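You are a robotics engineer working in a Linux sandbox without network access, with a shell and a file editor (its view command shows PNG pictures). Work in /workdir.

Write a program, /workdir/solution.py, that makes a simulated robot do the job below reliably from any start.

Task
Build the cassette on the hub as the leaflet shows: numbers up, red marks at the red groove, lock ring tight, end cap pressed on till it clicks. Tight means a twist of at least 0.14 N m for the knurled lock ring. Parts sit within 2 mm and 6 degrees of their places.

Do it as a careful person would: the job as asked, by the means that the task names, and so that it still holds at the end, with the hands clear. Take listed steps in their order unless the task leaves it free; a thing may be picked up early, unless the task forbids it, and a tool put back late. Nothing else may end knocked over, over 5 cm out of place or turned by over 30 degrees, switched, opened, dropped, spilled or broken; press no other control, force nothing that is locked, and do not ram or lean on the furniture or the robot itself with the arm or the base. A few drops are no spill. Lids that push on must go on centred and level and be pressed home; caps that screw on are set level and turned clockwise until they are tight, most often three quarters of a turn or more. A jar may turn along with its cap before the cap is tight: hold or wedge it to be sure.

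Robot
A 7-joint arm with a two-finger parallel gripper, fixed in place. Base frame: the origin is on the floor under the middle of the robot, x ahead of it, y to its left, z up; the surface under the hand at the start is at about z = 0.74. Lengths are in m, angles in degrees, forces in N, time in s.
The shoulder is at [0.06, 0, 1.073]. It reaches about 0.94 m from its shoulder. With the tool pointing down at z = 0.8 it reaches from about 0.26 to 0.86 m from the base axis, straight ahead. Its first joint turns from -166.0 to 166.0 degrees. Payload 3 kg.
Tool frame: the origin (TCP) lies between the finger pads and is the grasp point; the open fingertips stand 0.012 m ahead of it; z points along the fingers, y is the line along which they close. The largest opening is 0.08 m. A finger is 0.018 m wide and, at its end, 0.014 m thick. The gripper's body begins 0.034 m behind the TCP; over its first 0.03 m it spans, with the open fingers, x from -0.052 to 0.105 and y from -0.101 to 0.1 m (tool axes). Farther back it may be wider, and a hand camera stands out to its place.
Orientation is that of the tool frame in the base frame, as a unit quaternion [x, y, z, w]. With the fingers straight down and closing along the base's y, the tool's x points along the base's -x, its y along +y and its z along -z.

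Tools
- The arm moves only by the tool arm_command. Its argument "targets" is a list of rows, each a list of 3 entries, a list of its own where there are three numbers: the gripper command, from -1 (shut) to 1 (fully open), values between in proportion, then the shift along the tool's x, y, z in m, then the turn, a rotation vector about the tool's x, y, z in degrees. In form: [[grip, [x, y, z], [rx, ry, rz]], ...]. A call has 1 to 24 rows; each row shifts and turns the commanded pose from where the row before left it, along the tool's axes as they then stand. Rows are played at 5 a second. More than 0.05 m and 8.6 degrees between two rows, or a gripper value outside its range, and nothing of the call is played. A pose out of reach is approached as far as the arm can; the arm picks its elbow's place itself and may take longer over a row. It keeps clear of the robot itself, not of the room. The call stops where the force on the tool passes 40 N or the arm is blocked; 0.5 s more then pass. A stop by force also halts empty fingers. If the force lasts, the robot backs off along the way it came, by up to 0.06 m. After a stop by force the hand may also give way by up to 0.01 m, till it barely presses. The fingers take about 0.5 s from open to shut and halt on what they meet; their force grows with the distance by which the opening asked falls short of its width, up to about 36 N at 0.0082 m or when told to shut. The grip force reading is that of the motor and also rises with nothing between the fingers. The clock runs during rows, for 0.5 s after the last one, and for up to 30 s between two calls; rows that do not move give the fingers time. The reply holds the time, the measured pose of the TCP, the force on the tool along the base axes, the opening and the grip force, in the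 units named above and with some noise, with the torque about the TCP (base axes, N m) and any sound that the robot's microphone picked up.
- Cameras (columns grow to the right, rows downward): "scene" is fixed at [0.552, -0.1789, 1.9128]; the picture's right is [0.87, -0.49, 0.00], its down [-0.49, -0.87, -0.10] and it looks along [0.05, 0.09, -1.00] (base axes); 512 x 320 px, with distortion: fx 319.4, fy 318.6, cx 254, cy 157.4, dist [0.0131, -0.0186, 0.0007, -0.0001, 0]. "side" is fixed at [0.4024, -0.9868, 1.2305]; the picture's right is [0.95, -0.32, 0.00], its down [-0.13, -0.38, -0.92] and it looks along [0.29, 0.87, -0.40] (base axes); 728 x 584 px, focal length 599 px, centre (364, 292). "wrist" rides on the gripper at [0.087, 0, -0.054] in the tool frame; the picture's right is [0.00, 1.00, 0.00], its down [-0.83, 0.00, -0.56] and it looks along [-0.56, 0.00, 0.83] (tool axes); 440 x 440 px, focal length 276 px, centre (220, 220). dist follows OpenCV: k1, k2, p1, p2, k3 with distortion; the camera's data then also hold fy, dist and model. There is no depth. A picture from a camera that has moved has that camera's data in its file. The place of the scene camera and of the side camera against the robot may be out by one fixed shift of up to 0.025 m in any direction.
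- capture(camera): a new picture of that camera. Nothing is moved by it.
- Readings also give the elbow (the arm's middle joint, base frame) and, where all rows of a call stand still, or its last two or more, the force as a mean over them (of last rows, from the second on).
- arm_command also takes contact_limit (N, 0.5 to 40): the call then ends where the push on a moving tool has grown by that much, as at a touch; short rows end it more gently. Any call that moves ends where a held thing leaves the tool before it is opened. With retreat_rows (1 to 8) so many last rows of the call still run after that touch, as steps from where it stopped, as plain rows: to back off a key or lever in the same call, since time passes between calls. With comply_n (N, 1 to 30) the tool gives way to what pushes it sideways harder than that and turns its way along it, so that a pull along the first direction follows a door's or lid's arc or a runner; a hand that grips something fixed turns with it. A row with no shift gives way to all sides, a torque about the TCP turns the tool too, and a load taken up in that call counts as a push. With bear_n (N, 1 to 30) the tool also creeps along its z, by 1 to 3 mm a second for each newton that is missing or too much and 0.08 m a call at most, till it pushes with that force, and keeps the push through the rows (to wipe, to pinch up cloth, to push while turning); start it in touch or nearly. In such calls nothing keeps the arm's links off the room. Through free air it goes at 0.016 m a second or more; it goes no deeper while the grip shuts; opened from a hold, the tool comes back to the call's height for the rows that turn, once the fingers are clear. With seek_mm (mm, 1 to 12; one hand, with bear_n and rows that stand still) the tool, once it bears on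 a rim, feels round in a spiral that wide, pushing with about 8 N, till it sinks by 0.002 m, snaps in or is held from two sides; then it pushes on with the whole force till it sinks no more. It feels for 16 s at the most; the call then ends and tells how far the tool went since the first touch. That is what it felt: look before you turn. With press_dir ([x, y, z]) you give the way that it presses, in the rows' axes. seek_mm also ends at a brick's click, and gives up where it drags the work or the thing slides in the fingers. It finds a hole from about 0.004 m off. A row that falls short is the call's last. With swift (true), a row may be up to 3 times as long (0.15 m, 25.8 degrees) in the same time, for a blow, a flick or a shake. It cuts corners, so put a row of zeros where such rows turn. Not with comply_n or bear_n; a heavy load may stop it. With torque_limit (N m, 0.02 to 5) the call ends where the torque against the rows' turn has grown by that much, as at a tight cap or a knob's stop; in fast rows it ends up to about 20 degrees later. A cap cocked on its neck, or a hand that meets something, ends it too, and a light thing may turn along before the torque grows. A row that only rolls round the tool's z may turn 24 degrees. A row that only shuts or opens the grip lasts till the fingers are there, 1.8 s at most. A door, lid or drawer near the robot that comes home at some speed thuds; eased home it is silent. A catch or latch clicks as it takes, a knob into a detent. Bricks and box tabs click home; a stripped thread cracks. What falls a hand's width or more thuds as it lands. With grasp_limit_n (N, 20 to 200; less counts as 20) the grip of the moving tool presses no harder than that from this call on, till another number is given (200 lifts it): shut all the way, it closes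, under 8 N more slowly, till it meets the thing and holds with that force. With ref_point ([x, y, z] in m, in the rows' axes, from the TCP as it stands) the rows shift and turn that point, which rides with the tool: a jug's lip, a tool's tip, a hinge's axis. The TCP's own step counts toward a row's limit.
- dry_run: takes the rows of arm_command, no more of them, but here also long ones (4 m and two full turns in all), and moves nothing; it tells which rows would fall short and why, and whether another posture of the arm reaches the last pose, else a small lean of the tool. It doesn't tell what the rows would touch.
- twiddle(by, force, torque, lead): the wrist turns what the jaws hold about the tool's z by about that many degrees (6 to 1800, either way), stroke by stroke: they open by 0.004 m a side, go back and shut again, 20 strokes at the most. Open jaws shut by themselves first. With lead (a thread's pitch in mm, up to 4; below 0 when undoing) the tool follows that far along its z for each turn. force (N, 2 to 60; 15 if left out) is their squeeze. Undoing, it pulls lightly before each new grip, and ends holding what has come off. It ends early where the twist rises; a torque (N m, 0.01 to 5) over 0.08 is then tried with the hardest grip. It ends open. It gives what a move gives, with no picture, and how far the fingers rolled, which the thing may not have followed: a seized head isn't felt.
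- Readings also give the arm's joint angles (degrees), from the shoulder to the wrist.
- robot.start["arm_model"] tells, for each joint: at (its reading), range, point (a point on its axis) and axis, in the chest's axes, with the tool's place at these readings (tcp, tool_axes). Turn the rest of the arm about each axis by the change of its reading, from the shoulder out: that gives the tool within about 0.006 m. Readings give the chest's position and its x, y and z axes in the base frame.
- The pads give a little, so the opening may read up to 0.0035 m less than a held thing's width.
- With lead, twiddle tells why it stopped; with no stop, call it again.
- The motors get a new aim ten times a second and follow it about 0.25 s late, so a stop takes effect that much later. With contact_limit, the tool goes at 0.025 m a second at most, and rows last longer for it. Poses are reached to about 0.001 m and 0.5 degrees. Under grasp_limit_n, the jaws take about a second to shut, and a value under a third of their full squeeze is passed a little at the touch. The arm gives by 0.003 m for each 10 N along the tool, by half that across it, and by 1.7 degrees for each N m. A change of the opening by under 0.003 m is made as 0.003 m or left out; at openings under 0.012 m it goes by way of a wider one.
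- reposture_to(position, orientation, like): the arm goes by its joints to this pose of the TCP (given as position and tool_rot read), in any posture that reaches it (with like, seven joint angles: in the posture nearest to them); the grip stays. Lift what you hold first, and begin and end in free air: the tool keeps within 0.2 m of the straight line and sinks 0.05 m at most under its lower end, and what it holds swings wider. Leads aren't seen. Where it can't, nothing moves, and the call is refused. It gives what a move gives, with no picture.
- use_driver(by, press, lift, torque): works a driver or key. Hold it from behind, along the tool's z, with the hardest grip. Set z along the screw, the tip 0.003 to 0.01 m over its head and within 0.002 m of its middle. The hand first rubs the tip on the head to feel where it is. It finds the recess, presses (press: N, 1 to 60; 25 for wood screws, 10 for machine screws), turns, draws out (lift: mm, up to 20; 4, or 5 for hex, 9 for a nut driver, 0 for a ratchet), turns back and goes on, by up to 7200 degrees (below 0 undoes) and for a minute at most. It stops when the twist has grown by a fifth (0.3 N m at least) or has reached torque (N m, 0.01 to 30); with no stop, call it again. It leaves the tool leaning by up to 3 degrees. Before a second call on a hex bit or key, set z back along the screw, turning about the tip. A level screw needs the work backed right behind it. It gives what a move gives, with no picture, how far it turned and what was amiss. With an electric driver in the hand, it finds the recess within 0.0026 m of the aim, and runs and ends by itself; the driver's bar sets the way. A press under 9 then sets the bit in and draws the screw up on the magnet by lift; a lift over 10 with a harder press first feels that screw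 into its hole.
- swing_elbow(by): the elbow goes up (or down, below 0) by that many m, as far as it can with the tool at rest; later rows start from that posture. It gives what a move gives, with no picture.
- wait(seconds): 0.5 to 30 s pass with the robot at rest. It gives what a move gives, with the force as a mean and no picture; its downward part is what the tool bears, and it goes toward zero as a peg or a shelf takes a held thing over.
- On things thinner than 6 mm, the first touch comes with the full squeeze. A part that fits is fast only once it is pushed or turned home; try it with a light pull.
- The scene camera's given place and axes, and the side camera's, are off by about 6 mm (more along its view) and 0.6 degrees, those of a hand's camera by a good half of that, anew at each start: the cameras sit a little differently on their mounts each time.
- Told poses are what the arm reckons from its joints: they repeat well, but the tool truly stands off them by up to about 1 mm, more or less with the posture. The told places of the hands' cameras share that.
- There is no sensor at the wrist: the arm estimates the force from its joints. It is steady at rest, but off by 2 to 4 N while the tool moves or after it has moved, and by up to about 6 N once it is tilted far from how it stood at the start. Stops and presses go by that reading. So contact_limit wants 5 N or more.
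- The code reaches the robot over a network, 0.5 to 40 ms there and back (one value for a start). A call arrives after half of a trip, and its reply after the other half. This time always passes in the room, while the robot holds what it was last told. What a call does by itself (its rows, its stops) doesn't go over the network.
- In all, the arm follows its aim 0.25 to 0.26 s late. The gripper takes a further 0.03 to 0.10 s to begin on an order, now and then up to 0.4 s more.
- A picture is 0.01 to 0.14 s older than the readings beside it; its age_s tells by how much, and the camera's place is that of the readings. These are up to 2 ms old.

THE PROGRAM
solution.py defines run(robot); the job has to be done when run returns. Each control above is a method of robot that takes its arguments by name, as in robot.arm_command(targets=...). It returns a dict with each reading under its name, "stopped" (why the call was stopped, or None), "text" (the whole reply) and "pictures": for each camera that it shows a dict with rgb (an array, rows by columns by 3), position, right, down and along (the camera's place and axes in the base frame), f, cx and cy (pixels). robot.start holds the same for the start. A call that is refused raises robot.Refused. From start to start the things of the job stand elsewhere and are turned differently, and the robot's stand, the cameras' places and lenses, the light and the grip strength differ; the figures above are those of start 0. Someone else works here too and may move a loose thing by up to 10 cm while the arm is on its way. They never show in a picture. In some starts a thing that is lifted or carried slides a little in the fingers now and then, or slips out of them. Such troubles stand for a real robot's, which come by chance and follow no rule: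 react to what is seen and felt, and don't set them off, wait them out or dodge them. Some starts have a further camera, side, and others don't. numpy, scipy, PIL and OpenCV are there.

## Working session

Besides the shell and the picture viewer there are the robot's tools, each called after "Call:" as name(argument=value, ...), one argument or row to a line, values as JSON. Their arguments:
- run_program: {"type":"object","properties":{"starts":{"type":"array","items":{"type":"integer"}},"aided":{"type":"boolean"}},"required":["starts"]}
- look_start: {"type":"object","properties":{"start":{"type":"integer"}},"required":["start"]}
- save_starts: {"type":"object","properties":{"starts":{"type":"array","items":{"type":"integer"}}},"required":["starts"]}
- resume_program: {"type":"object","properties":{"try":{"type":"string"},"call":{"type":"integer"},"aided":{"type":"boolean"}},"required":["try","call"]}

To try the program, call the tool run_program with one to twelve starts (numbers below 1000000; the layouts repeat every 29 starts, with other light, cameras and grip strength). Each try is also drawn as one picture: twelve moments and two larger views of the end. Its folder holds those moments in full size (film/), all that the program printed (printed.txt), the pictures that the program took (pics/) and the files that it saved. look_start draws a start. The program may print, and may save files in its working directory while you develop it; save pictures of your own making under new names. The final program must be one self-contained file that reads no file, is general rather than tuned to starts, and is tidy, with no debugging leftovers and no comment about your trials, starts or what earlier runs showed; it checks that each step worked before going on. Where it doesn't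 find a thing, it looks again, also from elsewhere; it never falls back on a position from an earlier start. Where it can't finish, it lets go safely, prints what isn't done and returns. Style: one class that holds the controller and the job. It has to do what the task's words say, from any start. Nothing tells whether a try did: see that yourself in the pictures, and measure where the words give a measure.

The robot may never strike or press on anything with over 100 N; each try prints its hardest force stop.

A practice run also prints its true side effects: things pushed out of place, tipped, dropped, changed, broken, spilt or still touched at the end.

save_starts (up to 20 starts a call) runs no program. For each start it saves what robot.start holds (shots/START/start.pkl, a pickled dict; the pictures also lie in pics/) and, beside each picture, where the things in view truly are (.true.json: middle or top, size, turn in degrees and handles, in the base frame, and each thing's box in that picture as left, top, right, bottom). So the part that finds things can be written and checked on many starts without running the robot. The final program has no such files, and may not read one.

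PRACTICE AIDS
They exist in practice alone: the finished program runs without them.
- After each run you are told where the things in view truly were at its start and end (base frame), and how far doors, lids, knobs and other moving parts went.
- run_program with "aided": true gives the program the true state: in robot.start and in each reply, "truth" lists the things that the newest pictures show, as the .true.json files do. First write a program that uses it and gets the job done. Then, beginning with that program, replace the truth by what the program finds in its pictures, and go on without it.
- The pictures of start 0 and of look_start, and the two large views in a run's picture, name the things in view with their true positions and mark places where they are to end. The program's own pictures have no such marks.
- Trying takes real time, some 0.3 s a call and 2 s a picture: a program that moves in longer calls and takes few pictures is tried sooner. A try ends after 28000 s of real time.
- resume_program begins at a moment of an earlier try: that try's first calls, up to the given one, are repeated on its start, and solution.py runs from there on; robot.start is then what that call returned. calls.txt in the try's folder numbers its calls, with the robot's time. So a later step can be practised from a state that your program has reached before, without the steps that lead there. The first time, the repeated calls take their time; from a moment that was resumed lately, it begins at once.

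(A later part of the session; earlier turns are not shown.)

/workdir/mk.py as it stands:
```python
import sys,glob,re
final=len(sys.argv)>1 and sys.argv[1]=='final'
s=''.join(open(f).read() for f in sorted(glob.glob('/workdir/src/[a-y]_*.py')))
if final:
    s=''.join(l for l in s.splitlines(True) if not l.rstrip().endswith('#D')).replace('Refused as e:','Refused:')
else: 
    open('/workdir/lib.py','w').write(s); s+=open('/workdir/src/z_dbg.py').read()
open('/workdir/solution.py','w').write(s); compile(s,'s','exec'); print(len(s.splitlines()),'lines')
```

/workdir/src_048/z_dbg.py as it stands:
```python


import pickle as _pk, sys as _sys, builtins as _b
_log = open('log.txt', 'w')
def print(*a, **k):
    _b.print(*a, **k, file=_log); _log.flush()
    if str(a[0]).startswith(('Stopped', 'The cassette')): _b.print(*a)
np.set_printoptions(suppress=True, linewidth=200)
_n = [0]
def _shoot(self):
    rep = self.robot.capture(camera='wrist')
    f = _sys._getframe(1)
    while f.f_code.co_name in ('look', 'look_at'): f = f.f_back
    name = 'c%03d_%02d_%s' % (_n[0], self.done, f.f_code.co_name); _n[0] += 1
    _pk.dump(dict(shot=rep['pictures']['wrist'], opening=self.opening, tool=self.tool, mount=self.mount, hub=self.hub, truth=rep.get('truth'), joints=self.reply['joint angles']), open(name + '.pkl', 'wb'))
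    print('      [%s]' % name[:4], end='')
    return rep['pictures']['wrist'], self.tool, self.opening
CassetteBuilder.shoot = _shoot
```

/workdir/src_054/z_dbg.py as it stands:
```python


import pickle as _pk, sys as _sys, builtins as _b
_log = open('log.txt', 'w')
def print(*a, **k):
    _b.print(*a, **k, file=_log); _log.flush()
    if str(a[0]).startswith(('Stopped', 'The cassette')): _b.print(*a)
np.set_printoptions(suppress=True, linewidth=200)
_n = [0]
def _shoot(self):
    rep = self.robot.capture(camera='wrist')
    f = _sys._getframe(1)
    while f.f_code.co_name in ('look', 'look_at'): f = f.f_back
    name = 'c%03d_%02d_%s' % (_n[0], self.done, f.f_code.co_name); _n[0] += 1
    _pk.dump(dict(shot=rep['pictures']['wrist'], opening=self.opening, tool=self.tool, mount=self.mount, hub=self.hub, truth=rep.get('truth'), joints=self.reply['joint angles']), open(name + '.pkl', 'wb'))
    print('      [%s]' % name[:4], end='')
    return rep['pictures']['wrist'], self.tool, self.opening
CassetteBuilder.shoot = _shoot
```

```bash
cd /workdir; cp final_054.py solution.py; cut -c1-200 runs/056_start171/log.txt
```

```text
      [c000]    hunches [(453, -68, 764, 0.89), (701, -210, 756, 0.55)]
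      [c001]      [c002]    INSPECT [453. -68. 764.] -> [454.2 -67.7 760.5] lean 1 sc 0.90 True
    DRAG [454. -68. 761.] [-8. 44.  0.] 40 cost 0.0
      tool [ 429. -110.  779.] yaw -45 pitch 15 60 -0.7 [-0.  0.  0.]
    STOP stopped in row 12: the force on the tool changed by as much as was asked; t [ 429.4 -111.   778.2] [0.9, 0.0, 0.3]
      [c003]      dragged [-8.  45.   0.4] -0.5 [1.2, -0.9, -0.8]
      [c004]      [c005]    hunches [(450, -45, 764, 0.91), (700, -209, 756, 0.55)]
      [c006]      [c007]    INSPECT [450. -45. 764.] -> [450.7 -44.7 760.5] lean 1 sc 0.89 True
    DRAG [451. -45. 760.] [-34. -29.   0.] 40 cost 0.0
      tool [453. -65. 779.] yaw -15 pitch 15 60 -0.7 [-0. -0.  0.]
    STOP stopped in row 14: the force on the tool changed by as much as was asked; t [453.6 -65.1 777. ] [1.7, -0.9, 0.7]
      [c008]    STOP stopped in row 12: the force on the tool changed by as much as was asked; t [423.5 -89.7 778.9] [1.3, -0.8, 1.5]
      dragged [-30.1 -24.6   1.2] -1.7 [1.3, -0.8, 1.5]
      [c009]      [c010]    hunches [(426, -65, 765, 0.91), (703, -222, 756, 0.55)]
      [c011]      [c012]    INSPECT [426. -65. 765.] -> [426.2 -64.8 760.5] lean 1 sc 0.90 True
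```

```bash
cd /workdir && python3 mk.py final && diff final_054.py solution.py; awk 'length>120' solution.py | wc -l; grep -c '#D' solution.py; cp solution.py final_057.py; md5sum solution.py
```

```text
1612 lines
629a630,632
>     if part is LOCK_RING:  # its head looks alike from both sides
>         flipped = max(poses, key=merit) @ shift(z=-part.tube[2]) @ turn(X, 180)
>         poses.append(refine(pictures, part, flipped, play, windows))
719c722
<     return np.maximum(beside, points[:, 2:] - obstacles[:, 3]).min()
---
>     return np.maximum(beside, points[:, 2:] - obstacles[:, 3]).min(initial=np.inf)
1339a1343,1348
>     def clearance_under_guard(self, points, obstacles):
>         """As clearance, but the stack hangs over what stays well below the spoke guard."""
>         guard = self.hub[2, 3] + self.steps[0][1]
>         low = points[:, 2] < guard - 26
>         return min(clearance(points[low], obstacles[obstacles[:, 3] < guard]), clearance(points[~low], obstacles))
> 
1341,1342c1350,1355
<         """(opening, tool pose, push) with a fingertip over the part's bore or else on its rim, or None."""
<         part, pose = seen.part, seen.pose
---
>         """(opening, tool pose, push, aside) with a fingertip in the part's bore, behind it or on its rim; or None.
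> 
>         aside leads to where the hand can go straight up and down; it is zero unless the guard is overhead.
>         """
>         part = seen.part
>         pose = shift(z=part.thickness / 2) @ seen.pose @ shift(z=-part.thickness / 2)  # whichever side is up
1344c1357,1358
<         ground = np.vstack([obstacles, [(*peg, 50, BOARD) for peg in self.pegs] + [(0, 0, np.inf, TABLE)]])
---
>         ground = np.vstack([obstacles, [(*peg, 50, BOARD) for peg in self.pegs], (*self.hub[:2, 3], 66, BOARD),
>                             (0, 0, np.inf, TABLE)])
1347,1349c1361,1362
<         holds = [(1.5, rim, side, 2.5) for side in (0, 1, -1)]
<         if part is not END_CAP:
<             holds += [(0, pose[:3, 3] + outward * (0 if part.tall else 7), side, -0.7) for side in (1, -1)]
---
>         hook = pose[:3, 3] + (-0.45 * way if part is END_CAP else 0 if part.tall else 7 * outward)
>         holds = [(1.5, rim, side, 2.5) for side in (0, 1, -1)] + [(0, hook, side, -0.7) for side in (1, -1)]
1352c1365
<             opening = 60 * abs(side)
---
>             opening = abs(side) * (76 if self.from_hub(point) < 75 else 60)
1355,1359c1368,1376
<             room = min(clearance(apply(each @ tool, HAND_BODY), ground) for each in (shift(z=-4), shift(*way - 4 * Z)))
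<             tips = [apply(shift(*way * share) @ tool, fingers(opening)) for share in (0, 0.3, 0.6)]
<             if room > 2 and clearance(np.vstack(tips), obstacles) > -1:
<                 again = sum(drag.push == push and norm(turn_vector(inv(tool) @ drag.tool)) < 70 for drag in failed)
<                 options.append((drawback + again + max(0, 1 - room / 20) ** 2, opening, tool, push))
---
>             body, tips = apply(tool, HAND_BODY) - 4 * Z, apply(tool, fingers(opening))
>             for measure, out in ((clearance, 0), (self.clearance_under_guard, 1.5)):
>                 if (min(measure(tips + way * share, obstacles) for share in (0, 0.3, 0.6, out)) > -1
>                         and (room := min(measure(body + way * share, ground) for share in (0, 1))) > 2
>                         and clearance(np.vstack([body + 16 * Z, tips]) + way * out, obstacles) > 3 * out - 1):
>                     again = sum(drag.push == push and norm(turn_vector(inv(tool) @ drag.tool)) < 70 for drag in failed)
>                     cost = drawback + again + out / 2 + max(0, 1 - room / 20) ** 2
>                     options.append((cost, opening, tool, push, way * out))
>                     break
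1361c1378,1379
<         costs = [cost + 0.7 * sum(map(self.strain, way_up(tool))) for cost, _, tool, _ in options]
---
>         costs = [cost + 0.7 * sum(map(self.strain, [tool, *way_up(shift(*aside) @ tool)[1:]]))
>                  for cost, _, tool, _, aside in options]
1368a1387
>         self.drags.append(Record(start=seen.pose[:3, 3], way=way, tool=hold and hold[1], push=hold and hold[2]))
1371,1372c1390,1391
<         opening, tool, push = hold
<         self.drags.append(Record(start=seen.pose[:3, 3], way=way, tool=tool, push=push))
---
>         opening, tool, push, aside = hold
>         over, entry = shift(z=12) @ tool, shift(*aside + 12 * Z) @ tool
1374,1378c1393,1400
<         if self.travel(tool) and self.move(shift(z=12) @ tool, step=20, contact_limit=15):
<             self.move(shift(z=-12) @ tool, step=1.5, contact_limit=8)
<             start = shift(z=-push) @ self.aim
<             self.move(start, step=1)
<             self.move(shift(*way) @ start, step=4, contact_limit=13)
---
>         if self.travel(entry) and self.move(entry, step=20, contact_limit=15):
>             if not aside.any() or self.move(over, step=4, contact_limit=12):
>                 self.move(shift(z=-12) @ tool, step=1.5, contact_limit=8)
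>                 start = shift(z=-push) @ self.aim
>                 self.move(start, step=1)
>                 self.move(shift(*way) @ start, step=4, contact_limit=13)
>             if aside.any():
>                 self.move(at_height(self.aim, over[2, 3]), entry, step=8)
0
0
0b05d17eceb642acbec40234ee4de2ab  solution.py
```

```bash
cd /workdir && md5sum solution.py final_057.py final_054.py && python3 -m py_compile solution.py && wc -l solution.py
```

```text
0b05d17eceb642acbec40234ee4de2ab  solution.py
0b05d17eceb642acbec40234ee4de2ab  final_057.py
b5800a54bf60b74137f29d784ddc07de  final_054.py
1612 solution.py
```

Call:
run_program(
  starts=[172,173,174,175,176,177,178,179,180,181,182,183],
)

```text
start 172: the program ran to its end; ended at 1097 s after 615 calls; force stops 0; side effects: none; picture: runs/057_start172/film.png
truly, at the start (base frame, m): spoke guard middle [0.688, 0.268, 0.765], turned -92.0 degrees; gold shim middle [0.585, 0.19, 0.765], turned -92.0 degrees; thirty-two tooth sprocket middle [0.678, -0.312, 0.765], turned -127.0 degrees; black spacer middle [0.447, 0.053, 0.765], turned -92.0 degrees; twenty-nine tooth sprocket middle [0.693, 0.103, 0.765], turned -42.0 degrees; black spacer middle [0.449, 0.128, 0.765], turned -92.0 degrees; twenty-six tooth sprocket middle [0.687, -0.468, 0.765], turned -72.0 degrees; black spacer middle [0.456, -0.239, 0.765], turned -92.0 degrees; twenty-three tooth sprocket middle [0.548, 0.091, 0.765], turned -117.0 degrees; black spacer middle [0.453, -0.314, 0.765], turned -92.0 degrees; twenty tooth sprocket middle [0.556, -0.488, 0.765], turned -32.0 degrees; black spacer middle [0.45, -0.389, 0.765], turned -92.0 degrees; eighteen tooth sprocket middle [0.543, 0.302, 0.765],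 turned -62.0 degrees; black spacer middle [0.447, -0.464, 0.765], turned -92.0 degrees; sixteen tooth sprocket middle [0.544, -0.261, 0.765], turned -147.0 degrees; black spacer middle [0.453, 0.273, 0.765], turned -92.0 degrees
truly, at the end (base frame, m): spoke guard middle [0.65, -0.1, 0.85], turned -120.0 degrees; gold shim middle [0.65, -0.101, 0.853], turned -101.0 degrees; thirty-two tooth sprocket middle [0.65, -0.1, 0.855], turned -90.0 degrees; black spacer middle [0.65, -0.101, 0.878], turned -81.0 degrees; twenty-nine tooth sprocket middle [0.65, -0.1, 0.859], turned -90.0 degrees; black spacer middle [0.65, -0.101, 0.874], turned -102.0 degrees; twenty-six tooth sprocket middle [0.65, -0.1, 0.863], turned -90.0 degrees; black spacer middle [0.649, -0.101, 0.865], turned -133.0 degrees; twenty-three tooth sprocket middle [0.65, -0.1, 0.868], turned -90.0 degrees; black spacer middle [0.65, -0.1, 0.857], turned -21.0 degrees; twenty tooth sprocket middle [0.65, -0.1, 0.872], turned -90.0 degrees; black spacer middle [0.65, -0.101, 0.87], turned -52.0 degrees; eighteen tooth sprocket middle [0.65, -0.1, 0.876], turned -90.0 degrees; black spacer middle [0.651, -0.101, 0.882], turned -42.0 degrees; sixteen tooth sprocket middle [0.649, -0.1, 0.88], turned -90.0 degrees; black spacer middle [0.65, -0.1, 0.861], turned -171.0 degrees
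The 26T sprocket slipped out of the fingers.
The cassette is built: lock ring tight, end cap clicked on.

start 173: the program ran to its end; ended at 934 s after 538 calls; force stops 0; side effects: none; picture: runs/057_start173/film.png
truly, at the start (base frame, m): spoke guard middle [0.775, 0.346, 0.765], turned -78.0 degrees; gold shim middle [0.694, 0.246, 0.765], turned -78.0 degrees; thirty-two tooth sprocket middle [0.817, -0.263, 0.765], turned -129.0 degrees; black spacer middle [0.591, 0.082, 0.765], turned -78.0 degrees; twenty-nine tooth sprocket middle [0.819, 0.186, 0.765], turned -28.0 degrees; black spacer middle [0.575, 0.155, 0.765], turned -78.0 degrees; twenty-six tooth sprocket middle [0.821, -0.418, 0.765], turned -74.0 degrees; black spacer middle [0.596, -0.183, 0.765], turned -94.0 degrees; twenty-three tooth sprocket middle [0.68, 0.142, 0.765], turned -103.0 degrees; black spacer middle [0.591, -0.258, 0.765], turned -94.0 degrees; twenty tooth sprocket middle [0.69, -0.435, 0.765], turned -34.0 degrees; black spacer middle [0.586, -0.333, 0.765], turned -94.0 degrees; eighteen tooth sprocket middle [0.627, 0.345, 0.765], turned -48.0 degrees; black spacer middle [0.581, -0.408, 0.765], turned -94.0 degrees; sixteen tooth sprocket middle [0.684, -0.208, 0.765], turned -149.0 degrees; black spacer middle [0.546, 0.297, 0.765], turned -78.0 degrees
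truly, at the end (base frame, m): spoke guard middle [0.65, -0.05, 0.85], turned -120.0 degrees; gold shim middle [0.65, -0.051, 0.853], turned -111.0 degrees; thirty-two tooth sprocket middle [0.65, -0.05, 0.855], turned -90.0 degrees; black spacer middle [0.65, -0.05, 0.878], turned -98.0 degrees; twenty-nine tooth sprocket middle [0.65, -0.05, 0.859], turned -90.0 degrees; black spacer middle [0.649, -0.051, 0.865], turned -130.0 degrees; twenty-six tooth sprocket middle [0.65, -0.05, 0.863], turned -90.0 degrees; black spacer middle [0.65, -0.051, 0.861], turned -75.0 degrees; twenty-three tooth sprocket middle [0.65, -0.05, 0.868], turned -90.0 degrees; black spacer middle [0.651, -0.05, 0.857], turned -26.0 degrees; twenty tooth sprocket middle [0.65, -0.05, 0.872], turned -90.0 degrees; black spacer middle [0.65, -0.051, 0.874], turned -54.0 degrees; eighteen tooth sprocket middle [0.65, -0.05, 0.876], turned -90.0 degrees; black spacer middle [0.65, -0.051, 0.882], turned -64.0 degrees; sixteen tooth sprocket middle [0.649, -0.05, 0.88], turned -90.0 degrees; black spacer middle [0.65, -0.051, 0.87], turned -118.0 degrees
The cassette is built: lock ring tight, end cap clicked on.

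start 174: the program ran to its end; ended at 1104 s after 610 calls; force stops 0; side effects: none; picture: runs/057_start174/film.png
truly, at the start (base frame, m): spoke guard middle [0.693, 0.269, 0.765], turned -95.0 degrees; gold shim middle [0.586, 0.198, 0.765], turned -95.0 degrees; thirty-two tooth sprocket middle [0.681, -0.313, 0.765], turned -108.0 degrees; black spacer middle [0.439, 0.071, 0.765], turned -95.0 degrees; twenty-nine tooth sprocket middle [0.688, 0.104, 0.765], turned -45.0 degrees; black spacer middle [0.446, 0.146, 0.765], turned -95.0 degrees; twenty-six tooth sprocket middle [0.741, -0.457, 0.765], turned -53.0 degrees; black spacer middle [0.447, -0.317, 0.765], turned -73.0 degrees; twenty-three tooth sprocket middle [0.542, 0.102, 0.765], turned -120.0 degrees; black spacer middle [0.469, -0.389, 0.765], turned -73.0 degrees; twenty tooth sprocket middle [0.624, -0.519, 0.765], turned -13.0 degrees; black spacer middle [0.491, -0.461, 0.765], turned -73.0 degrees; eighteen tooth sprocket middle [0.552, 0.312, 0.765], turned -65.0 degrees; black spacer middle [0.513, -0.532, 0.765], turned -73.0 degrees; sixteen tooth sprocket middle [0.538, -0.309, 0.765], turned -128.0 degrees; black spacer middle [0.459, 0.29, 0.765], turned -95.0 degrees
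truly, at the end (base frame, m): spoke guard middle [0.6, -0.1, 0.85], turned -120.0 degrees; gold shim middle [0.6, -0.101, 0.853], turned -115.0 degrees; thirty-two tooth sprocket middle [0.6, -0.1, 0.855], turned -90.0 degrees; black spacer middle [0.6, -0.101, 0.882], turned -105.0 degrees; twenty-nine tooth sprocket middle [0.6, -0.1, 0.859], turned -90.0 degrees; black spacer middle [0.599, -0.1, 0.87], turned -179.0 degrees; twenty-six tooth sprocket middle [0.6, -0.1, 0.863], turned -90.0 degrees; black spacer middle [0.601, -0.1, 0.857], turned 7.0 degrees; twenty-three tooth sprocket middle [0.6, -0.1, 0.868], turned -90.0 degrees; black spacer middle [0.6, -0.1, 0.874], turned -23.0 degrees; twenty tooth sprocket middle [0.6, -0.1, 0.872], turned -90.0 degrees; black spacer middle [0.601, -0.1, 0.861], turned -23.0 degrees; eighteen tooth sprocket middle [0.6, -0.1, 0.876], turned -90.0 degrees; black spacer middle [0.601, -0.101, 0.865], turned -33.0 degrees; sixteen tooth sprocket middle [0.599, -0.1, 0.88], turned -90.0 degrees; black spacer middle [0.599, -0.101, 0.878], turned -145.0 degrees
The spoke guard slipped out of the fingers.
The 29T sprocket slipped out of the fingers.
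The cassette is built: lock ring tight, end cap clicked on.

start 175: the program ran to its end; ended at 956 s after 544 calls; force stops 0; side effects: none; picture: runs/057_start175/film.png
truly, at the start (base frame, m): spoke guard middle [0.752, 0.366, 0.765], turned -89.0 degrees; gold shim middle [0.654, 0.283, 0.765], turned -89.0 degrees; thirty-two tooth sprocket middle [0.749, -0.206, 0.765], turned -128.0 degrees; black spacer middle [0.522, 0.141, 0.765], turned -89.0 degrees; twenty-nine tooth sprocket middle [0.765, 0.201, 0.765], turned -39.0 degrees; black spacer middle [0.52, 0.216, 0.765], turned -89.0 degrees; twenty-six tooth sprocket middle [0.756, -0.362, 0.765], turned -73.0 degrees; black spacer middle [0.527, -0.131, 0.765], turned -93.0 degrees; twenty-three tooth sprocket middle [0.621, 0.183, 0.765], turned -114.0 degrees; black spacer middle [0.524, -0.206, 0.765], turned -93.0 degrees; twenty tooth sprocket middle [0.625, -0.38, 0.765], turned -33.0 degrees; black spacer middle [0.52, -0.281, 0.765], turned -93.0 degrees; eighteen tooth sprocket middle [0.606, 0.393, 0.765], turned -59.0 degrees; black spacer middle [0.516, -0.356, 0.765], turned -93.0 degrees; sixteen tooth sprocket middle [0.616, -0.154, 0.765], turned -148.0 degrees; black spacer middle [0.517, 0.361, 0.765], turned -89.0 degrees
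truly, at the end (base frame, m): spoke guard middle [0.6, 0.0, 0.85], turned -120.0 degrees; gold shim middle [0.6, -0.001, 0.853], turned -95.0 degrees; thirty-two tooth sprocket middle [0.6, 0.0, 0.855], turned -90.0 degrees; black spacer middle [0.6, -0.001, 0.878], turned -119.0 degrees; twenty-nine tooth sprocket middle [0.6, 0.0, 0.859], turned -90.0 degrees; black spacer middle [0.6, 0.0, 0.87], turned -149.0 degrees; twenty-six tooth sprocket middle [0.6, 0.0, 0.863], turned -91.0 degrees; black spacer middle [0.601, 0.0, 0.865], turned -13.0 degrees; twenty-three tooth sprocket middle [0.6, 0.0, 0.868], turned -90.0 degrees; black spacer middle [0.6, -0.001, 0.857], turned -23.0 degrees; twenty tooth sprocket middle [0.6, 0.0, 0.872], turned -90.0 degrees; black spacer middle [0.601, 0.0, 0.882], turned -43.0 degrees; eighteen tooth sprocket middle [0.6, 0.0, 0.876], turned -90.0 degrees; black spacer middle [0.601, -0.001, 0.861], turned -32.0 degrees; sixteen tooth sprocket middle [0.599, 0.0, 0.88], turned -90.0 degrees; black spacer middle [0.6, 0.0, 0.874], turned -139.0 degrees
The cassette is built: lock ring tight, end cap clicked on.

start 176: the program ran to its end; ended at 970 s after 567 calls; force stops 0; side effects: none; picture: runs/057_start176/film.png
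truly, at the start (base frame, m): spoke guard middle [0.684, 0.351, 0.765], turned -85.0 degrees; gold shim middle [0.592, 0.261, 0.765], turned -85.0 degrees; thirty-two tooth sprocket middle [0.655, -0.178, 0.765], turned -114.0 degrees; black spacer middle [0.471, 0.109, 0.765], turned -85.0 degrees; twenty-nine tooth sprocket middle [0.71, 0.187, 0.765], turned -35.0 degrees; black spacer middle [0.464, 0.183, 0.765], turned -85.0 degrees; twenty-six tooth sprocket middle [0.699, -0.327, 0.765], turned -59.0 degrees; black spacer middle [0.422, -0.157, 0.765], turned -79.0 degrees; twenty-three tooth sprocket middle [0.567, 0.159, 0.765], turned -110.0 degrees; black spacer middle [0.436, -0.231, 0.765], turned -79.0 degrees; twenty tooth sprocket middle [0.576, -0.376, 0.765], turned -19.0 degrees; black spacer middle [0.45, -0.304, 0.765], turned -79.0 degrees; eighteen tooth sprocket middle [0.537, 0.367, 0.765], turned -55.0 degrees; black spacer middle [0.464, -0.378, 0.765], turned -79.0 degrees; sixteen tooth sprocket middle [0.513, -0.158, 0.765], turned -134.0 degrees; black spacer middle [0.451, 0.328, 0.765], turned -85.0 degrees
truly, at the end (base frame, m): spoke guard middle [0.6, 0.0, 0.85], turned -121.0 degrees; gold shim middle [0.6, -0.001, 0.853], turned -101.0 degrees; thirty-two tooth sprocket middle [0.6, 0.0, 0.855], turned -90.0 degrees; black spacer middle [0.6, 0.0, 0.874], turned -134.0 degrees; twenty-nine tooth sprocket middle [0.6, 0.0, 0.859], turned -90.0 degrees; black spacer middle [0.599, 0.0, 0.861], turned -145.0 degrees; twenty-six tooth sprocket middle [0.6, 0.0, 0.863], turned -90.0 degrees; black spacer middle [0.6, 0.0, 0.865], turned -111.0 degrees; twenty-three tooth sprocket middle [0.6, 0.0, 0.868], turned -90.0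 degrees; black spacer middle [0.6, 0.0, 0.878], turned 1.0 degrees; twenty tooth sprocket middle [0.6, 0.0, 0.872], turned -90.0 degrees; black spacer middle [0.601, 0.0, 0.857], turned 1.0 degrees; eighteen tooth sprocket middle [0.6, 0.0, 0.876], turned -90.0 degrees; black spacer middle [0.601, 0.0, 0.87], turned -20.0 degrees; sixteen tooth sprocket middle [0.599, 0.0, 0.88], turned -90.0 degrees; black spacer middle [0.599, 0.0, 0.882], turned -133.0 degrees
The cassette is built: lock ring tight, end cap clicked on.

start 177: the program ran to its end; ended at 1045 s after 617 calls; force stops 0; side effects: none; picture: runs/057_start177/film.png
truly, at the start (base frame, m): spoke guard middle [0.749, 0.134, 0.765], turned -89.0 degrees; gold shim middle [0.651, 0.051, 0.765], turned -89.0 degrees; thirty-two tooth sprocket middle [0.714, -0.437, 0.765], turned -130.0 degrees; black spacer middle [0.519, -0.092, 0.765], turned -89.0 degrees; twenty-nine tooth sprocket middle [0.763, -0.03, 0.765], turned -39.0 degrees; black spacer middle [0.517, -0.017, 0.765], turned -89.0 degrees; twenty-six tooth sprocket middle [0.716, -0.593, 0.765], turned -75.0 degrees; black spacer middle [0.496, -0.353, 0.765], turned -95.0 degrees; twenty-three tooth sprocket middle [0.618, -0.049, 0.765], turned -114.0 degrees; black spacer middle [0.489, -0.428, 0.765], turned -95.0 degrees; twenty tooth sprocket middle [0.584, -0.606, 0.765], turned -35.0 degrees; black spacer middle [0.483, -0.503, 0.765], turned -95.0 degrees; eighteen tooth sprocket middle [0.603, 0.161, 0.765], turned -59.0 degrees; black spacer middle [0.476, -0.577, 0.765], turned -95.0 degrees; sixteen tooth sprocket middle [0.583, -0.379, 0.765], turned -150.0 degrees; black spacer middle [0.514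, 0.128, 0.765], turned -89.0 degrees
truly, at the end (base frame, m): spoke guard middle [0.6, -0.2, 0.85], turned -119.0 degrees; gold shim middle [0.6, -0.201, 0.853], turned -102.0 degrees; thirty-two tooth sprocket middle [0.6, -0.2, 0.855], turned -90.0 degrees; black spacer middle [0.599, -0.201, 0.882], turned -141.0 degrees; twenty-nine tooth sprocket middle [0.6, -0.2, 0.859], turned -90.0 degrees; black spacer middle [0.599, -0.2, 0.865], turned -178.0 degrees; twenty-six tooth sprocket middle [0.6, -0.2, 0.863], turned -90.0 degrees; black spacer middle [0.6, -0.2, 0.857], turned -54.0 degrees; twenty-three tooth sprocket middle [0.6, -0.2, 0.868], turned -90.0 degrees; black spacer middle [0.6, -0.2, 0.861], turned -54.0 degrees; twenty tooth sprocket middle [0.6, -0.2, 0.872], turned -90.0 degrees; black spacer middle [0.6, -0.2, 0.874], turned -53.0 degrees; eighteen tooth sprocket middle [0.6, -0.2, 0.876], turned -90.0 degrees; black spacer middle [0.6, -0.201, 0.87], turned -74.0 degrees; sixteen tooth sprocket middle [0.599, -0.2, 0.88], turned -90.0 degrees; black spacer middle [0.6, -0.2, 0.878], turned -139.0 degrees
The cassette is built: lock ring tight, end cap clicked on.

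start 178: the program ran to its end; ended at 1661 s after 871 calls; force stops 2, the hardest at 40 N; side effects: none; picture: runs/057_start178/film.png
truly, at the start (base frame, m): spoke guard middle [0.649, 0.217, 0.765], turned -72.0 degrees; gold shim middle [0.578, 0.11, 0.765], turned -72.0 degrees; thirty-two tooth sprocket middle [0.735, -0.37, 0.765], turned -115.0 degrees; black spacer middle [0.492, -0.064, 0.765], turned -72.0 degrees; twenty-nine tooth sprocket middle [0.708, 0.063, 0.765], turned -22.0 degrees; black spacer middle [0.469, 0.007, 0.765], turned -72.0 degrees; twenty-six tooth sprocket middle [0.776, -0.52, 0.765], turned -60.0 degrees; black spacer middle [0.502, -0.345, 0.765], turned -80.0 degrees; twenty-three tooth sprocket middle [0.575, 0.005, 0.765], turned -97.0 degrees; black spacer middle [0.515, -0.419, 0.765], turned -80.0 degrees; twenty tooth sprocket middle [0.653, -0.567, 0.765], turned -20.0 degrees; black spacer middle [0.528, -0.493, 0.765], turned -80.0 degrees; eighteen tooth sprocket middle [0.501, 0.202, 0.765], turned -42.0 degrees; black spacer middle [0.541, -0.567, 0.765], turned -80.0 degrees; sixteen tooth sprocket middle [0.593, -0.348, 0.765], turned -135.0 degrees; black spacer middle [0.425, 0.145, 0.765], turned -72.0 degrees
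truly, at the end (base frame, m): spoke guard middle [0.6, -0.15, 0.85], turned -119.0 degrees; gold shim middle [0.6, -0.151, 0.853], turned -103.0 degrees; thirty-two tooth sprocket middle [0.6, -0.15, 0.855], turned -90.0 degrees; black spacer middle [0.599, -0.15, 0.882], turned -153.0 degrees; twenty-nine tooth sprocket middle [0.6, -0.15, 0.859], turned -90.0 degrees; black spacer middle [0.6, -0.151, 0.874], turned -62.0 degrees; twenty-six tooth sprocket middle [0.6, -0.15, 0.863], turned -90.0 degrees; black spacer middle [0.601, -0.15, 0.861], turned -27.0 degrees; twenty-three tooth sprocket middle [0.6, -0.15, 0.868], turned -90.0 degrees; black spacer middle [0.6, -0.151, 0.857], turned -42.0 degrees; twenty tooth sprocket middle [0.6, -0.15, 0.872], turned -90.0 degrees; black spacer middle [0.6, -0.151, 0.865], turned -60.0 degrees; eighteen tooth sprocket middle [0.6, -0.15, 0.876], turned -90.0 degrees; black spacer middle [0.6, -0.151, 0.878], turned -47.0 degrees; sixteen tooth sprocket middle [0.599, -0.15, 0.88], turned -90.0 degrees; black spacer middle [0.599, -0.151, 0.87], turned -142.0 degrees
The spacer slipped out of the fingers.
The 14T sprocket slipped out of the fingers.
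The 14T sprocket slipped out of the fingers.
The cassette is built: lock ring tight, end cap clicked on.

start 179: the program ran to its end; ended at 1070 s after 632 calls; force stops 0; side effects: none; picture: runs/057_start179/film.png
truly, at the start (base frame, m): spoke guard middle [0.764, 0.124, 0.765], turned -96.0 degrees; gold shim middle [0.656, 0.054, 0.765], turned -96.0 degrees; thirty-two tooth sprocket middle [0.678, -0.39, 0.765], turned -108.0 degrees; black spacer middle [0.507, -0.072, 0.765], turned -96.0 degrees; twenty-nine tooth sprocket middle [0.757, -0.041, 0.765], turned -46.0 degrees; black spacer middle [0.515, 0.003, 0.765], turned -96.0 degrees; twenty-six tooth sprocket middle [0.737, -0.534, 0.765], turned -53.0 degrees; black spacer middle [0.444, -0.394, 0.765], turned -73.0 degrees; twenty-three tooth sprocket middle [0.611, -0.042, 0.765], turned -121.0 degrees; black spacer middle [0.466, -0.465, 0.765], turned -73.0 degrees; twenty tooth sprocket middle [0.62, -0.596, 0.765], turned -13.0 degrees; black spacer middle [0.487, -0.537, 0.765], turned -73.0 degrees; eighteen tooth sprocket middle [0.623, 0.168, 0.765], turned -66.0 degrees; black spacer middle [0.509, -0.609, 0.765], turned -73.0 degrees; sixteen tooth sprocket middle [0.535, -0.385, 0.765], turned -128.0 degrees; black spacer middle [0.53, 0.147, 0.765], turned -96.0 degrees
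truly, at the end (base frame, m): spoke guard middle [0.6, -0.2, 0.85], turned -120.0 degrees; gold shim middle [0.599, -0.2, 0.853], turned -142.0 degrees; thirty-two tooth sprocket middle [0.6, -0.2, 0.855], turned -90.0 degrees; black spacer middle [0.599, -0.201, 0.878], turned -146.0 degrees; twenty-nine tooth sprocket middle [0.6, -0.2, 0.859], turned -90.0 degrees; black spacer middle [0.6, -0.201, 0.874], turned -116.0 degrees; twenty-six tooth sprocket middle [0.6, -0.2, 0.863], turned -90.0 degrees; black spacer middle [0.6, -0.2, 0.861], turned -23.0 degrees; twenty-three tooth sprocket middle [0.6, -0.2, 0.868], turned -90.0 degrees; black spacer middle [0.601, -0.201, 0.865], turned -23.0 degrees; twenty tooth sprocket middle [0.6, -0.2, 0.872], turned -90.0 degrees; black spacer middle [0.601, -0.201, 0.87], turned -53.0 degrees; eighteen tooth sprocket middle [0.6, -0.2, 0.876], turned -90.0 degrees; black spacer middle [0.6, -0.201, 0.882], turned -47.0 degrees; sixteen tooth sprocket middle [0.599, -0.2, 0.88], turned -90.0 degrees; black spacer middle [0.599, -0.2, 0.857], turned 174.0 degrees
The cassette is built: lock ring tight, end cap clicked on.

start 180: the program ran to its end; ended at 1002 s after 584 calls; force stops 0; side effects: none; picture: runs/057_start180/film.png
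truly, at the start (base frame, m): spoke guard middle [0.712, 0.176, 0.765], turned -91.0 degrees; gold shim middle [0.611, 0.097, 0.765], turned -91.0 degrees; thirty-two tooth sprocket middle [0.719, -0.425, 0.765], turned -136.0 degrees; black spacer middle [0.473, -0.04, 0.765], turned -91.0 degrees; twenty-nine tooth sprocket middle [0.719, 0.011, 0.765], turned -41.0 degrees; black spacer middle [0.474, 0.035, 0.765], turned -91.0 degrees; twenty-six tooth sprocket middle [0.705, -0.58, 0.765], turned -81.0 degrees; black spacer middle [0.51, -0.32, 0.765], turned -101.0 degrees; twenty-three tooth sprocket middle [0.574, -0.001, 0.765], turned -116.0 degrees; black spacer middle [0.496, -0.394, 0.765], turned -101.0 degrees; twenty tooth sprocket middle [0.573, -0.581, 0.765], turned -41.0 degrees; black spacer middle [0.482, -0.468, 0.765], turned -101.0 degrees; eighteen tooth sprocket middle [0.568, 0.209, 0.765], turned -61.0 degrees; black spacer middle [0.468, -0.541, 0.765], turned -101.0 degrees; sixteen tooth sprocket middle [0.595, -0.355, 0.765], turned -156.0 degrees; black spacer middle [0.477, 0.18, 0.765], turned -91.0 degrees
truly, at the end (base frame, m): spoke guard middle [0.6, -0.2, 0.85], turned -120.0 degrees; gold shim middle [0.6, -0.201, 0.853], turned -112.0 degrees; thirty-two tooth sprocket middle [0.6, -0.2, 0.855], turned -90.0 degrees; black spacer middle [0.6, -0.2, 0.882], turned -131.0 degrees; twenty-nine tooth sprocket middle [0.6, -0.2, 0.859], turned -90.0 degrees; black spacer middle [0.6, -0.201, 0.87], turned -99.0 degrees; twenty-six tooth sprocket middle [0.6, -0.2, 0.863], turned -90.0 degrees; black spacer middle [0.601, -0.201, 0.865], turned -60.0 degrees; twenty-three tooth sprocket middle [0.6, -0.2, 0.868], turned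 -90.0 degrees; black spacer middle [0.6, -0.2, 0.857], turned -58.0 degrees; twenty tooth sprocket middle [0.6, -0.2, 0.872], turned -90.0 degrees; black spacer middle [0.601, -0.201, 0.874], turned -59.0 degrees; eighteen tooth sprocket middle [0.6, -0.2, 0.876], turned -90.0 degrees; black spacer middle [0.6, -0.201, 0.878], turned -61.0 degrees; sixteen tooth sprocket middle [0.599, -0.2, 0.88], turned -90.0 degrees; black spacer middle [0.6, -0.2, 0.861], turned 160.0 degrees
The cassette is built: lock ring tight, end cap clicked on.

start 181: the program ran to its end; ended at 1326 s after 710 calls; force stops 1, the hardest at 40 N; side effects: none; picture: runs/057_start181/film.png
truly, at the start (base frame, m): spoke guard middle [0.748, 0.375, 0.765], turned -91.0 degrees; gold shim middle [0.647, 0.296, 0.765], turned -91.0 degrees; thirty-two tooth sprocket middle [0.754, -0.247, 0.765], turned -127.0 degrees; black spacer middle [0.511, 0.158, 0.765], turned -91.0 degrees; twenty-nine tooth sprocket middle [0.756, 0.21, 0.765], turned -41.0 degrees; black spacer middle [0.511, 0.233, 0.765], turned -91.0 degrees; twenty-six tooth sprocket middle [0.763, -0.402, 0.765], turned -72.0 degrees; black spacer middle [0.532, -0.174, 0.765], turned -92.0 degrees; twenty-three tooth sprocket middle [0.611, 0.197, 0.765], turned -116.0 degrees; black spacer middle [0.529, -0.249, 0.765], turned -92.0 degrees; twenty tooth sprocket middle [0.632, -0.422, 0.765], turned -32.0 degrees; black spacer middle [0.526, -0.324, 0.765], turned -92.0 degrees; eighteen tooth sprocket middle [0.604, 0.407, 0.765], turned -61.0 degrees; black spacer middle [0.523, -0.399, 0.765], turned -92.0 degrees; sixteen tooth sprocket middle [0.62, -0.196, 0.765], turned -147.0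 degrees; black spacer middle [0.513, 0.378, 0.765], turned -91.0 degrees
truly, at the end (base frame, m): spoke guard middle [0.65, 0.0, 0.85], turned -120.0 degrees; gold shim middle [0.65, 0.0, 0.853], turned -120.0 degrees; thirty-two tooth sprocket middle [0.65, 0.0, 0.855], turned -90.0 degrees; black spacer middle [0.65, 0.0, 0.882], turned -121.0 degrees; twenty-nine tooth sprocket middle [0.65, 0.0, 0.859], turned -90.0 degrees; black spacer middle [0.65, 0.0, 0.878], turned -179.0 degrees; twenty-six tooth sprocket middle [0.65, 0.0, 0.863], turned -90.0 degrees; black spacer middle [0.65, 0.0, 0.865], turned -93.0 degrees; twenty-three tooth sprocket middle [0.65, 0.0, 0.868], turned -90.0 degrees; black spacer middle [0.651, 0.0, 0.861], turned -22.0 degrees; twenty tooth sprocket middle [0.65, 0.0, 0.872], turned -90.0 degrees; black spacer middle [0.65, 0.0, 0.857], turned -52.0 degrees; eighteen tooth sprocket middle [0.65, 0.0, 0.876], turned -90.0 degrees; black spacer middle [0.65, 0.0, 0.87], turned -31.0 degrees; sixteen tooth sprocket middle [0.649, 0.0, 0.88], turned -90.0 degrees; black spacer middle [0.65, -0.001, 0.874], turned -141.0 degrees
The 12T sprocket slipped out of the fingers.
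The cassette is built: lock ring tight, end cap clicked on.

start 182: the program ran to its end; ended at 1036 s after 613 calls; force stops 0; side effects: none; picture: runs/057_start182/film.png
truly, at the start (base frame, m): spoke guard middle [0.749, 0.308, 0.765], turned -85.0 degrees; gold shim middle [0.655, 0.22, 0.765], turned -85.0 degrees; thirty-two tooth sprocket middle [0.751, -0.278, 0.765], turned -122.0 degrees; black spacer middle [0.532, 0.069, 0.765], turned -85.0 degrees; twenty-nine tooth sprocket middle [0.772, 0.144, 0.765], turned -35.0 degrees; black spacer middle [0.526, 0.144, 0.765], turned -85.0 degrees; twenty-six tooth sprocket middle [0.773, -0.433, 0.765], turned -67.0 degrees; black spacer middle [0.523, -0.225, 0.765], turned -87.0 degrees; twenty-three tooth sprocket middle [0.628, 0.118, 0.765], turned -110.0 degrees; black spacer middle [0.527, -0.299, 0.765], turned -87.0 degrees; twenty tooth sprocket middle [0.644, -0.464, 0.765], turned -27.0 degrees; black spacer middle [0.53, -0.374, 0.765], turned -87.0 degrees; eighteen tooth sprocket middle [0.602, 0.326, 0.765], turned -55.0 degrees; black spacer middle [0.534, -0.449, 0.765], turned -87.0 degrees; sixteen tooth sprocket middle [0.613, -0.239, 0.765], turned -142.0 degrees; black spacer middle [0.514, 0.289, 0.765], turned -85.0 degrees
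truly, at the end (base frame, m): spoke guard middle [0.6, -0.05, 0.85], turned -120.0 degrees; gold shim middle [0.6, -0.051, 0.853], turned -95.0 degrees; thirty-two tooth sprocket middle [0.6, -0.05, 0.855], turned -90.0 degrees; black spacer middle [0.6, -0.05, 0.882], turned -107.0 degrees; twenty-nine tooth sprocket middle [0.6, -0.05, 0.859], turned -90.0 degrees; black spacer middle [0.599, -0.051, 0.878], turned -146.0 degrees; twenty-six tooth sprocket middle [0.6, -0.05, 0.863], turned -90.0 degrees; black spacer middle [0.6, -0.05, 0.857], turned -38.0 degrees; twenty-three tooth sprocket middle [0.6, -0.05, 0.868], turned -90.0 degrees; black spacer middle [0.6, -0.05, 0.865], turned -38.0 degrees; twenty tooth sprocket middle [0.6, -0.05, 0.872], turned -90.0 degrees; black spacer middle [0.6, -0.05, 0.861], turned -38.0 degrees; eighteen tooth sprocket middle [0.6, -0.05, 0.876], turned -91.0 degrees; black spacer middle [0.6, -0.05, 0.87], turned -58.0 degrees; sixteen tooth sprocket middle [0.599, -0.05, 0.88], turned -90.0 degrees; black spacer middle [0.599, -0.05, 0.874], turned -166.0 degrees
The 14T sprocket slipped out of the fingers.
The end cap slipped out of the fingers.
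The cassette is built: lock ring tight, end cap clicked on.

start 183: the program ran to its end; ended at 1061 s after 614 calls; force stops 0; side effects: none; picture: runs/057_start183/film.png
truly, at the start (base frame, m): spoke guard middle [0.747, 0.372, 0.765], turned -84.0 degrees; gold shim middle [0.656, 0.282, 0.765], turned -84.0 degrees; thirty-two tooth sprocket middle [0.703, -0.165, 0.765], turned -121.0 degrees; black spacer middle [0.536, 0.128, 0.765], turned -84.0 degrees; twenty-nine tooth sprocket middle [0.774, 0.209, 0.765], turned -34.0 degrees; black spacer middle [0.529, 0.203, 0.765], turned -84.0 degrees; twenty-six tooth sprocket middle [0.728, -0.319, 0.765], turned -66.0 degrees; black spacer middle [0.474, -0.116, 0.765], turned -86.0 degrees; twenty-three tooth sprocket middle [0.632, 0.179, 0.765], turned -109.0 degrees; black spacer middle [0.479, -0.19, 0.765], turned -86.0 degrees; twenty tooth sprocket middle [0.6, -0.352, 0.765], turned -26.0 degrees; black spacer middle [0.484, -0.265, 0.765], turned -86.0 degrees; eighteen tooth sprocket middle [0.6, 0.387, 0.765], turned -54.0 degrees; black spacer middle [0.489, -0.34, 0.765], turned -86.0 degrees; sixteen tooth sprocket middle [0.565, -0.128, 0.765], turned -141.0 degrees; black spacer middle [0.514, 0.347, 0.765], turned -84.0 degrees
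truly, at the end (base frame, m): spoke guard middle [0.601, 0.0, 0.85], turned -120.0 degrees; gold shim middle [0.6, -0.001, 0.853], turned -120.0 degrees; thirty-two tooth sprocket middle [0.6, 0.0, 0.855], turned -90.0 degrees; black spacer middle [0.6, -0.001, 0.882], turned -104.0 degrees; twenty-nine tooth sprocket middle [0.6, 0.0, 0.859], turned -90.0 degrees; black spacer middle [0.599, 0.0, 0.865], turned -144.0 degrees; twenty-six tooth sprocket middle [0.6, 0.0, 0.863], turned -90.0 degrees; black spacer middle [0.601, -0.001, 0.878], turned -36.0 degrees; twenty-three tooth sprocket middle [0.6, 0.0, 0.868], turned -90.0 degrees; black spacer middle [0.601, 0.0, 0.857], turned -6.0 degrees; twenty tooth sprocket middle [0.6, 0.0, 0.872], turned -90.0 degrees; black spacer middle [0.601, 0.0, 0.874], turned -6.0 degrees; eighteen tooth sprocket middle [0.6, 0.0, 0.876], turned -90.0 degrees; black spacer middle [0.601, 0.0, 0.861], turned -26.0 degrees; sixteen tooth sprocket middle [0.599, 0.0, 0.88], turned -90.0 degrees; black spacer middle [0.6, -0.001, 0.87], turned -132.0 degrees
The cassette is built: lock ring tight, end cap clicked on.
```

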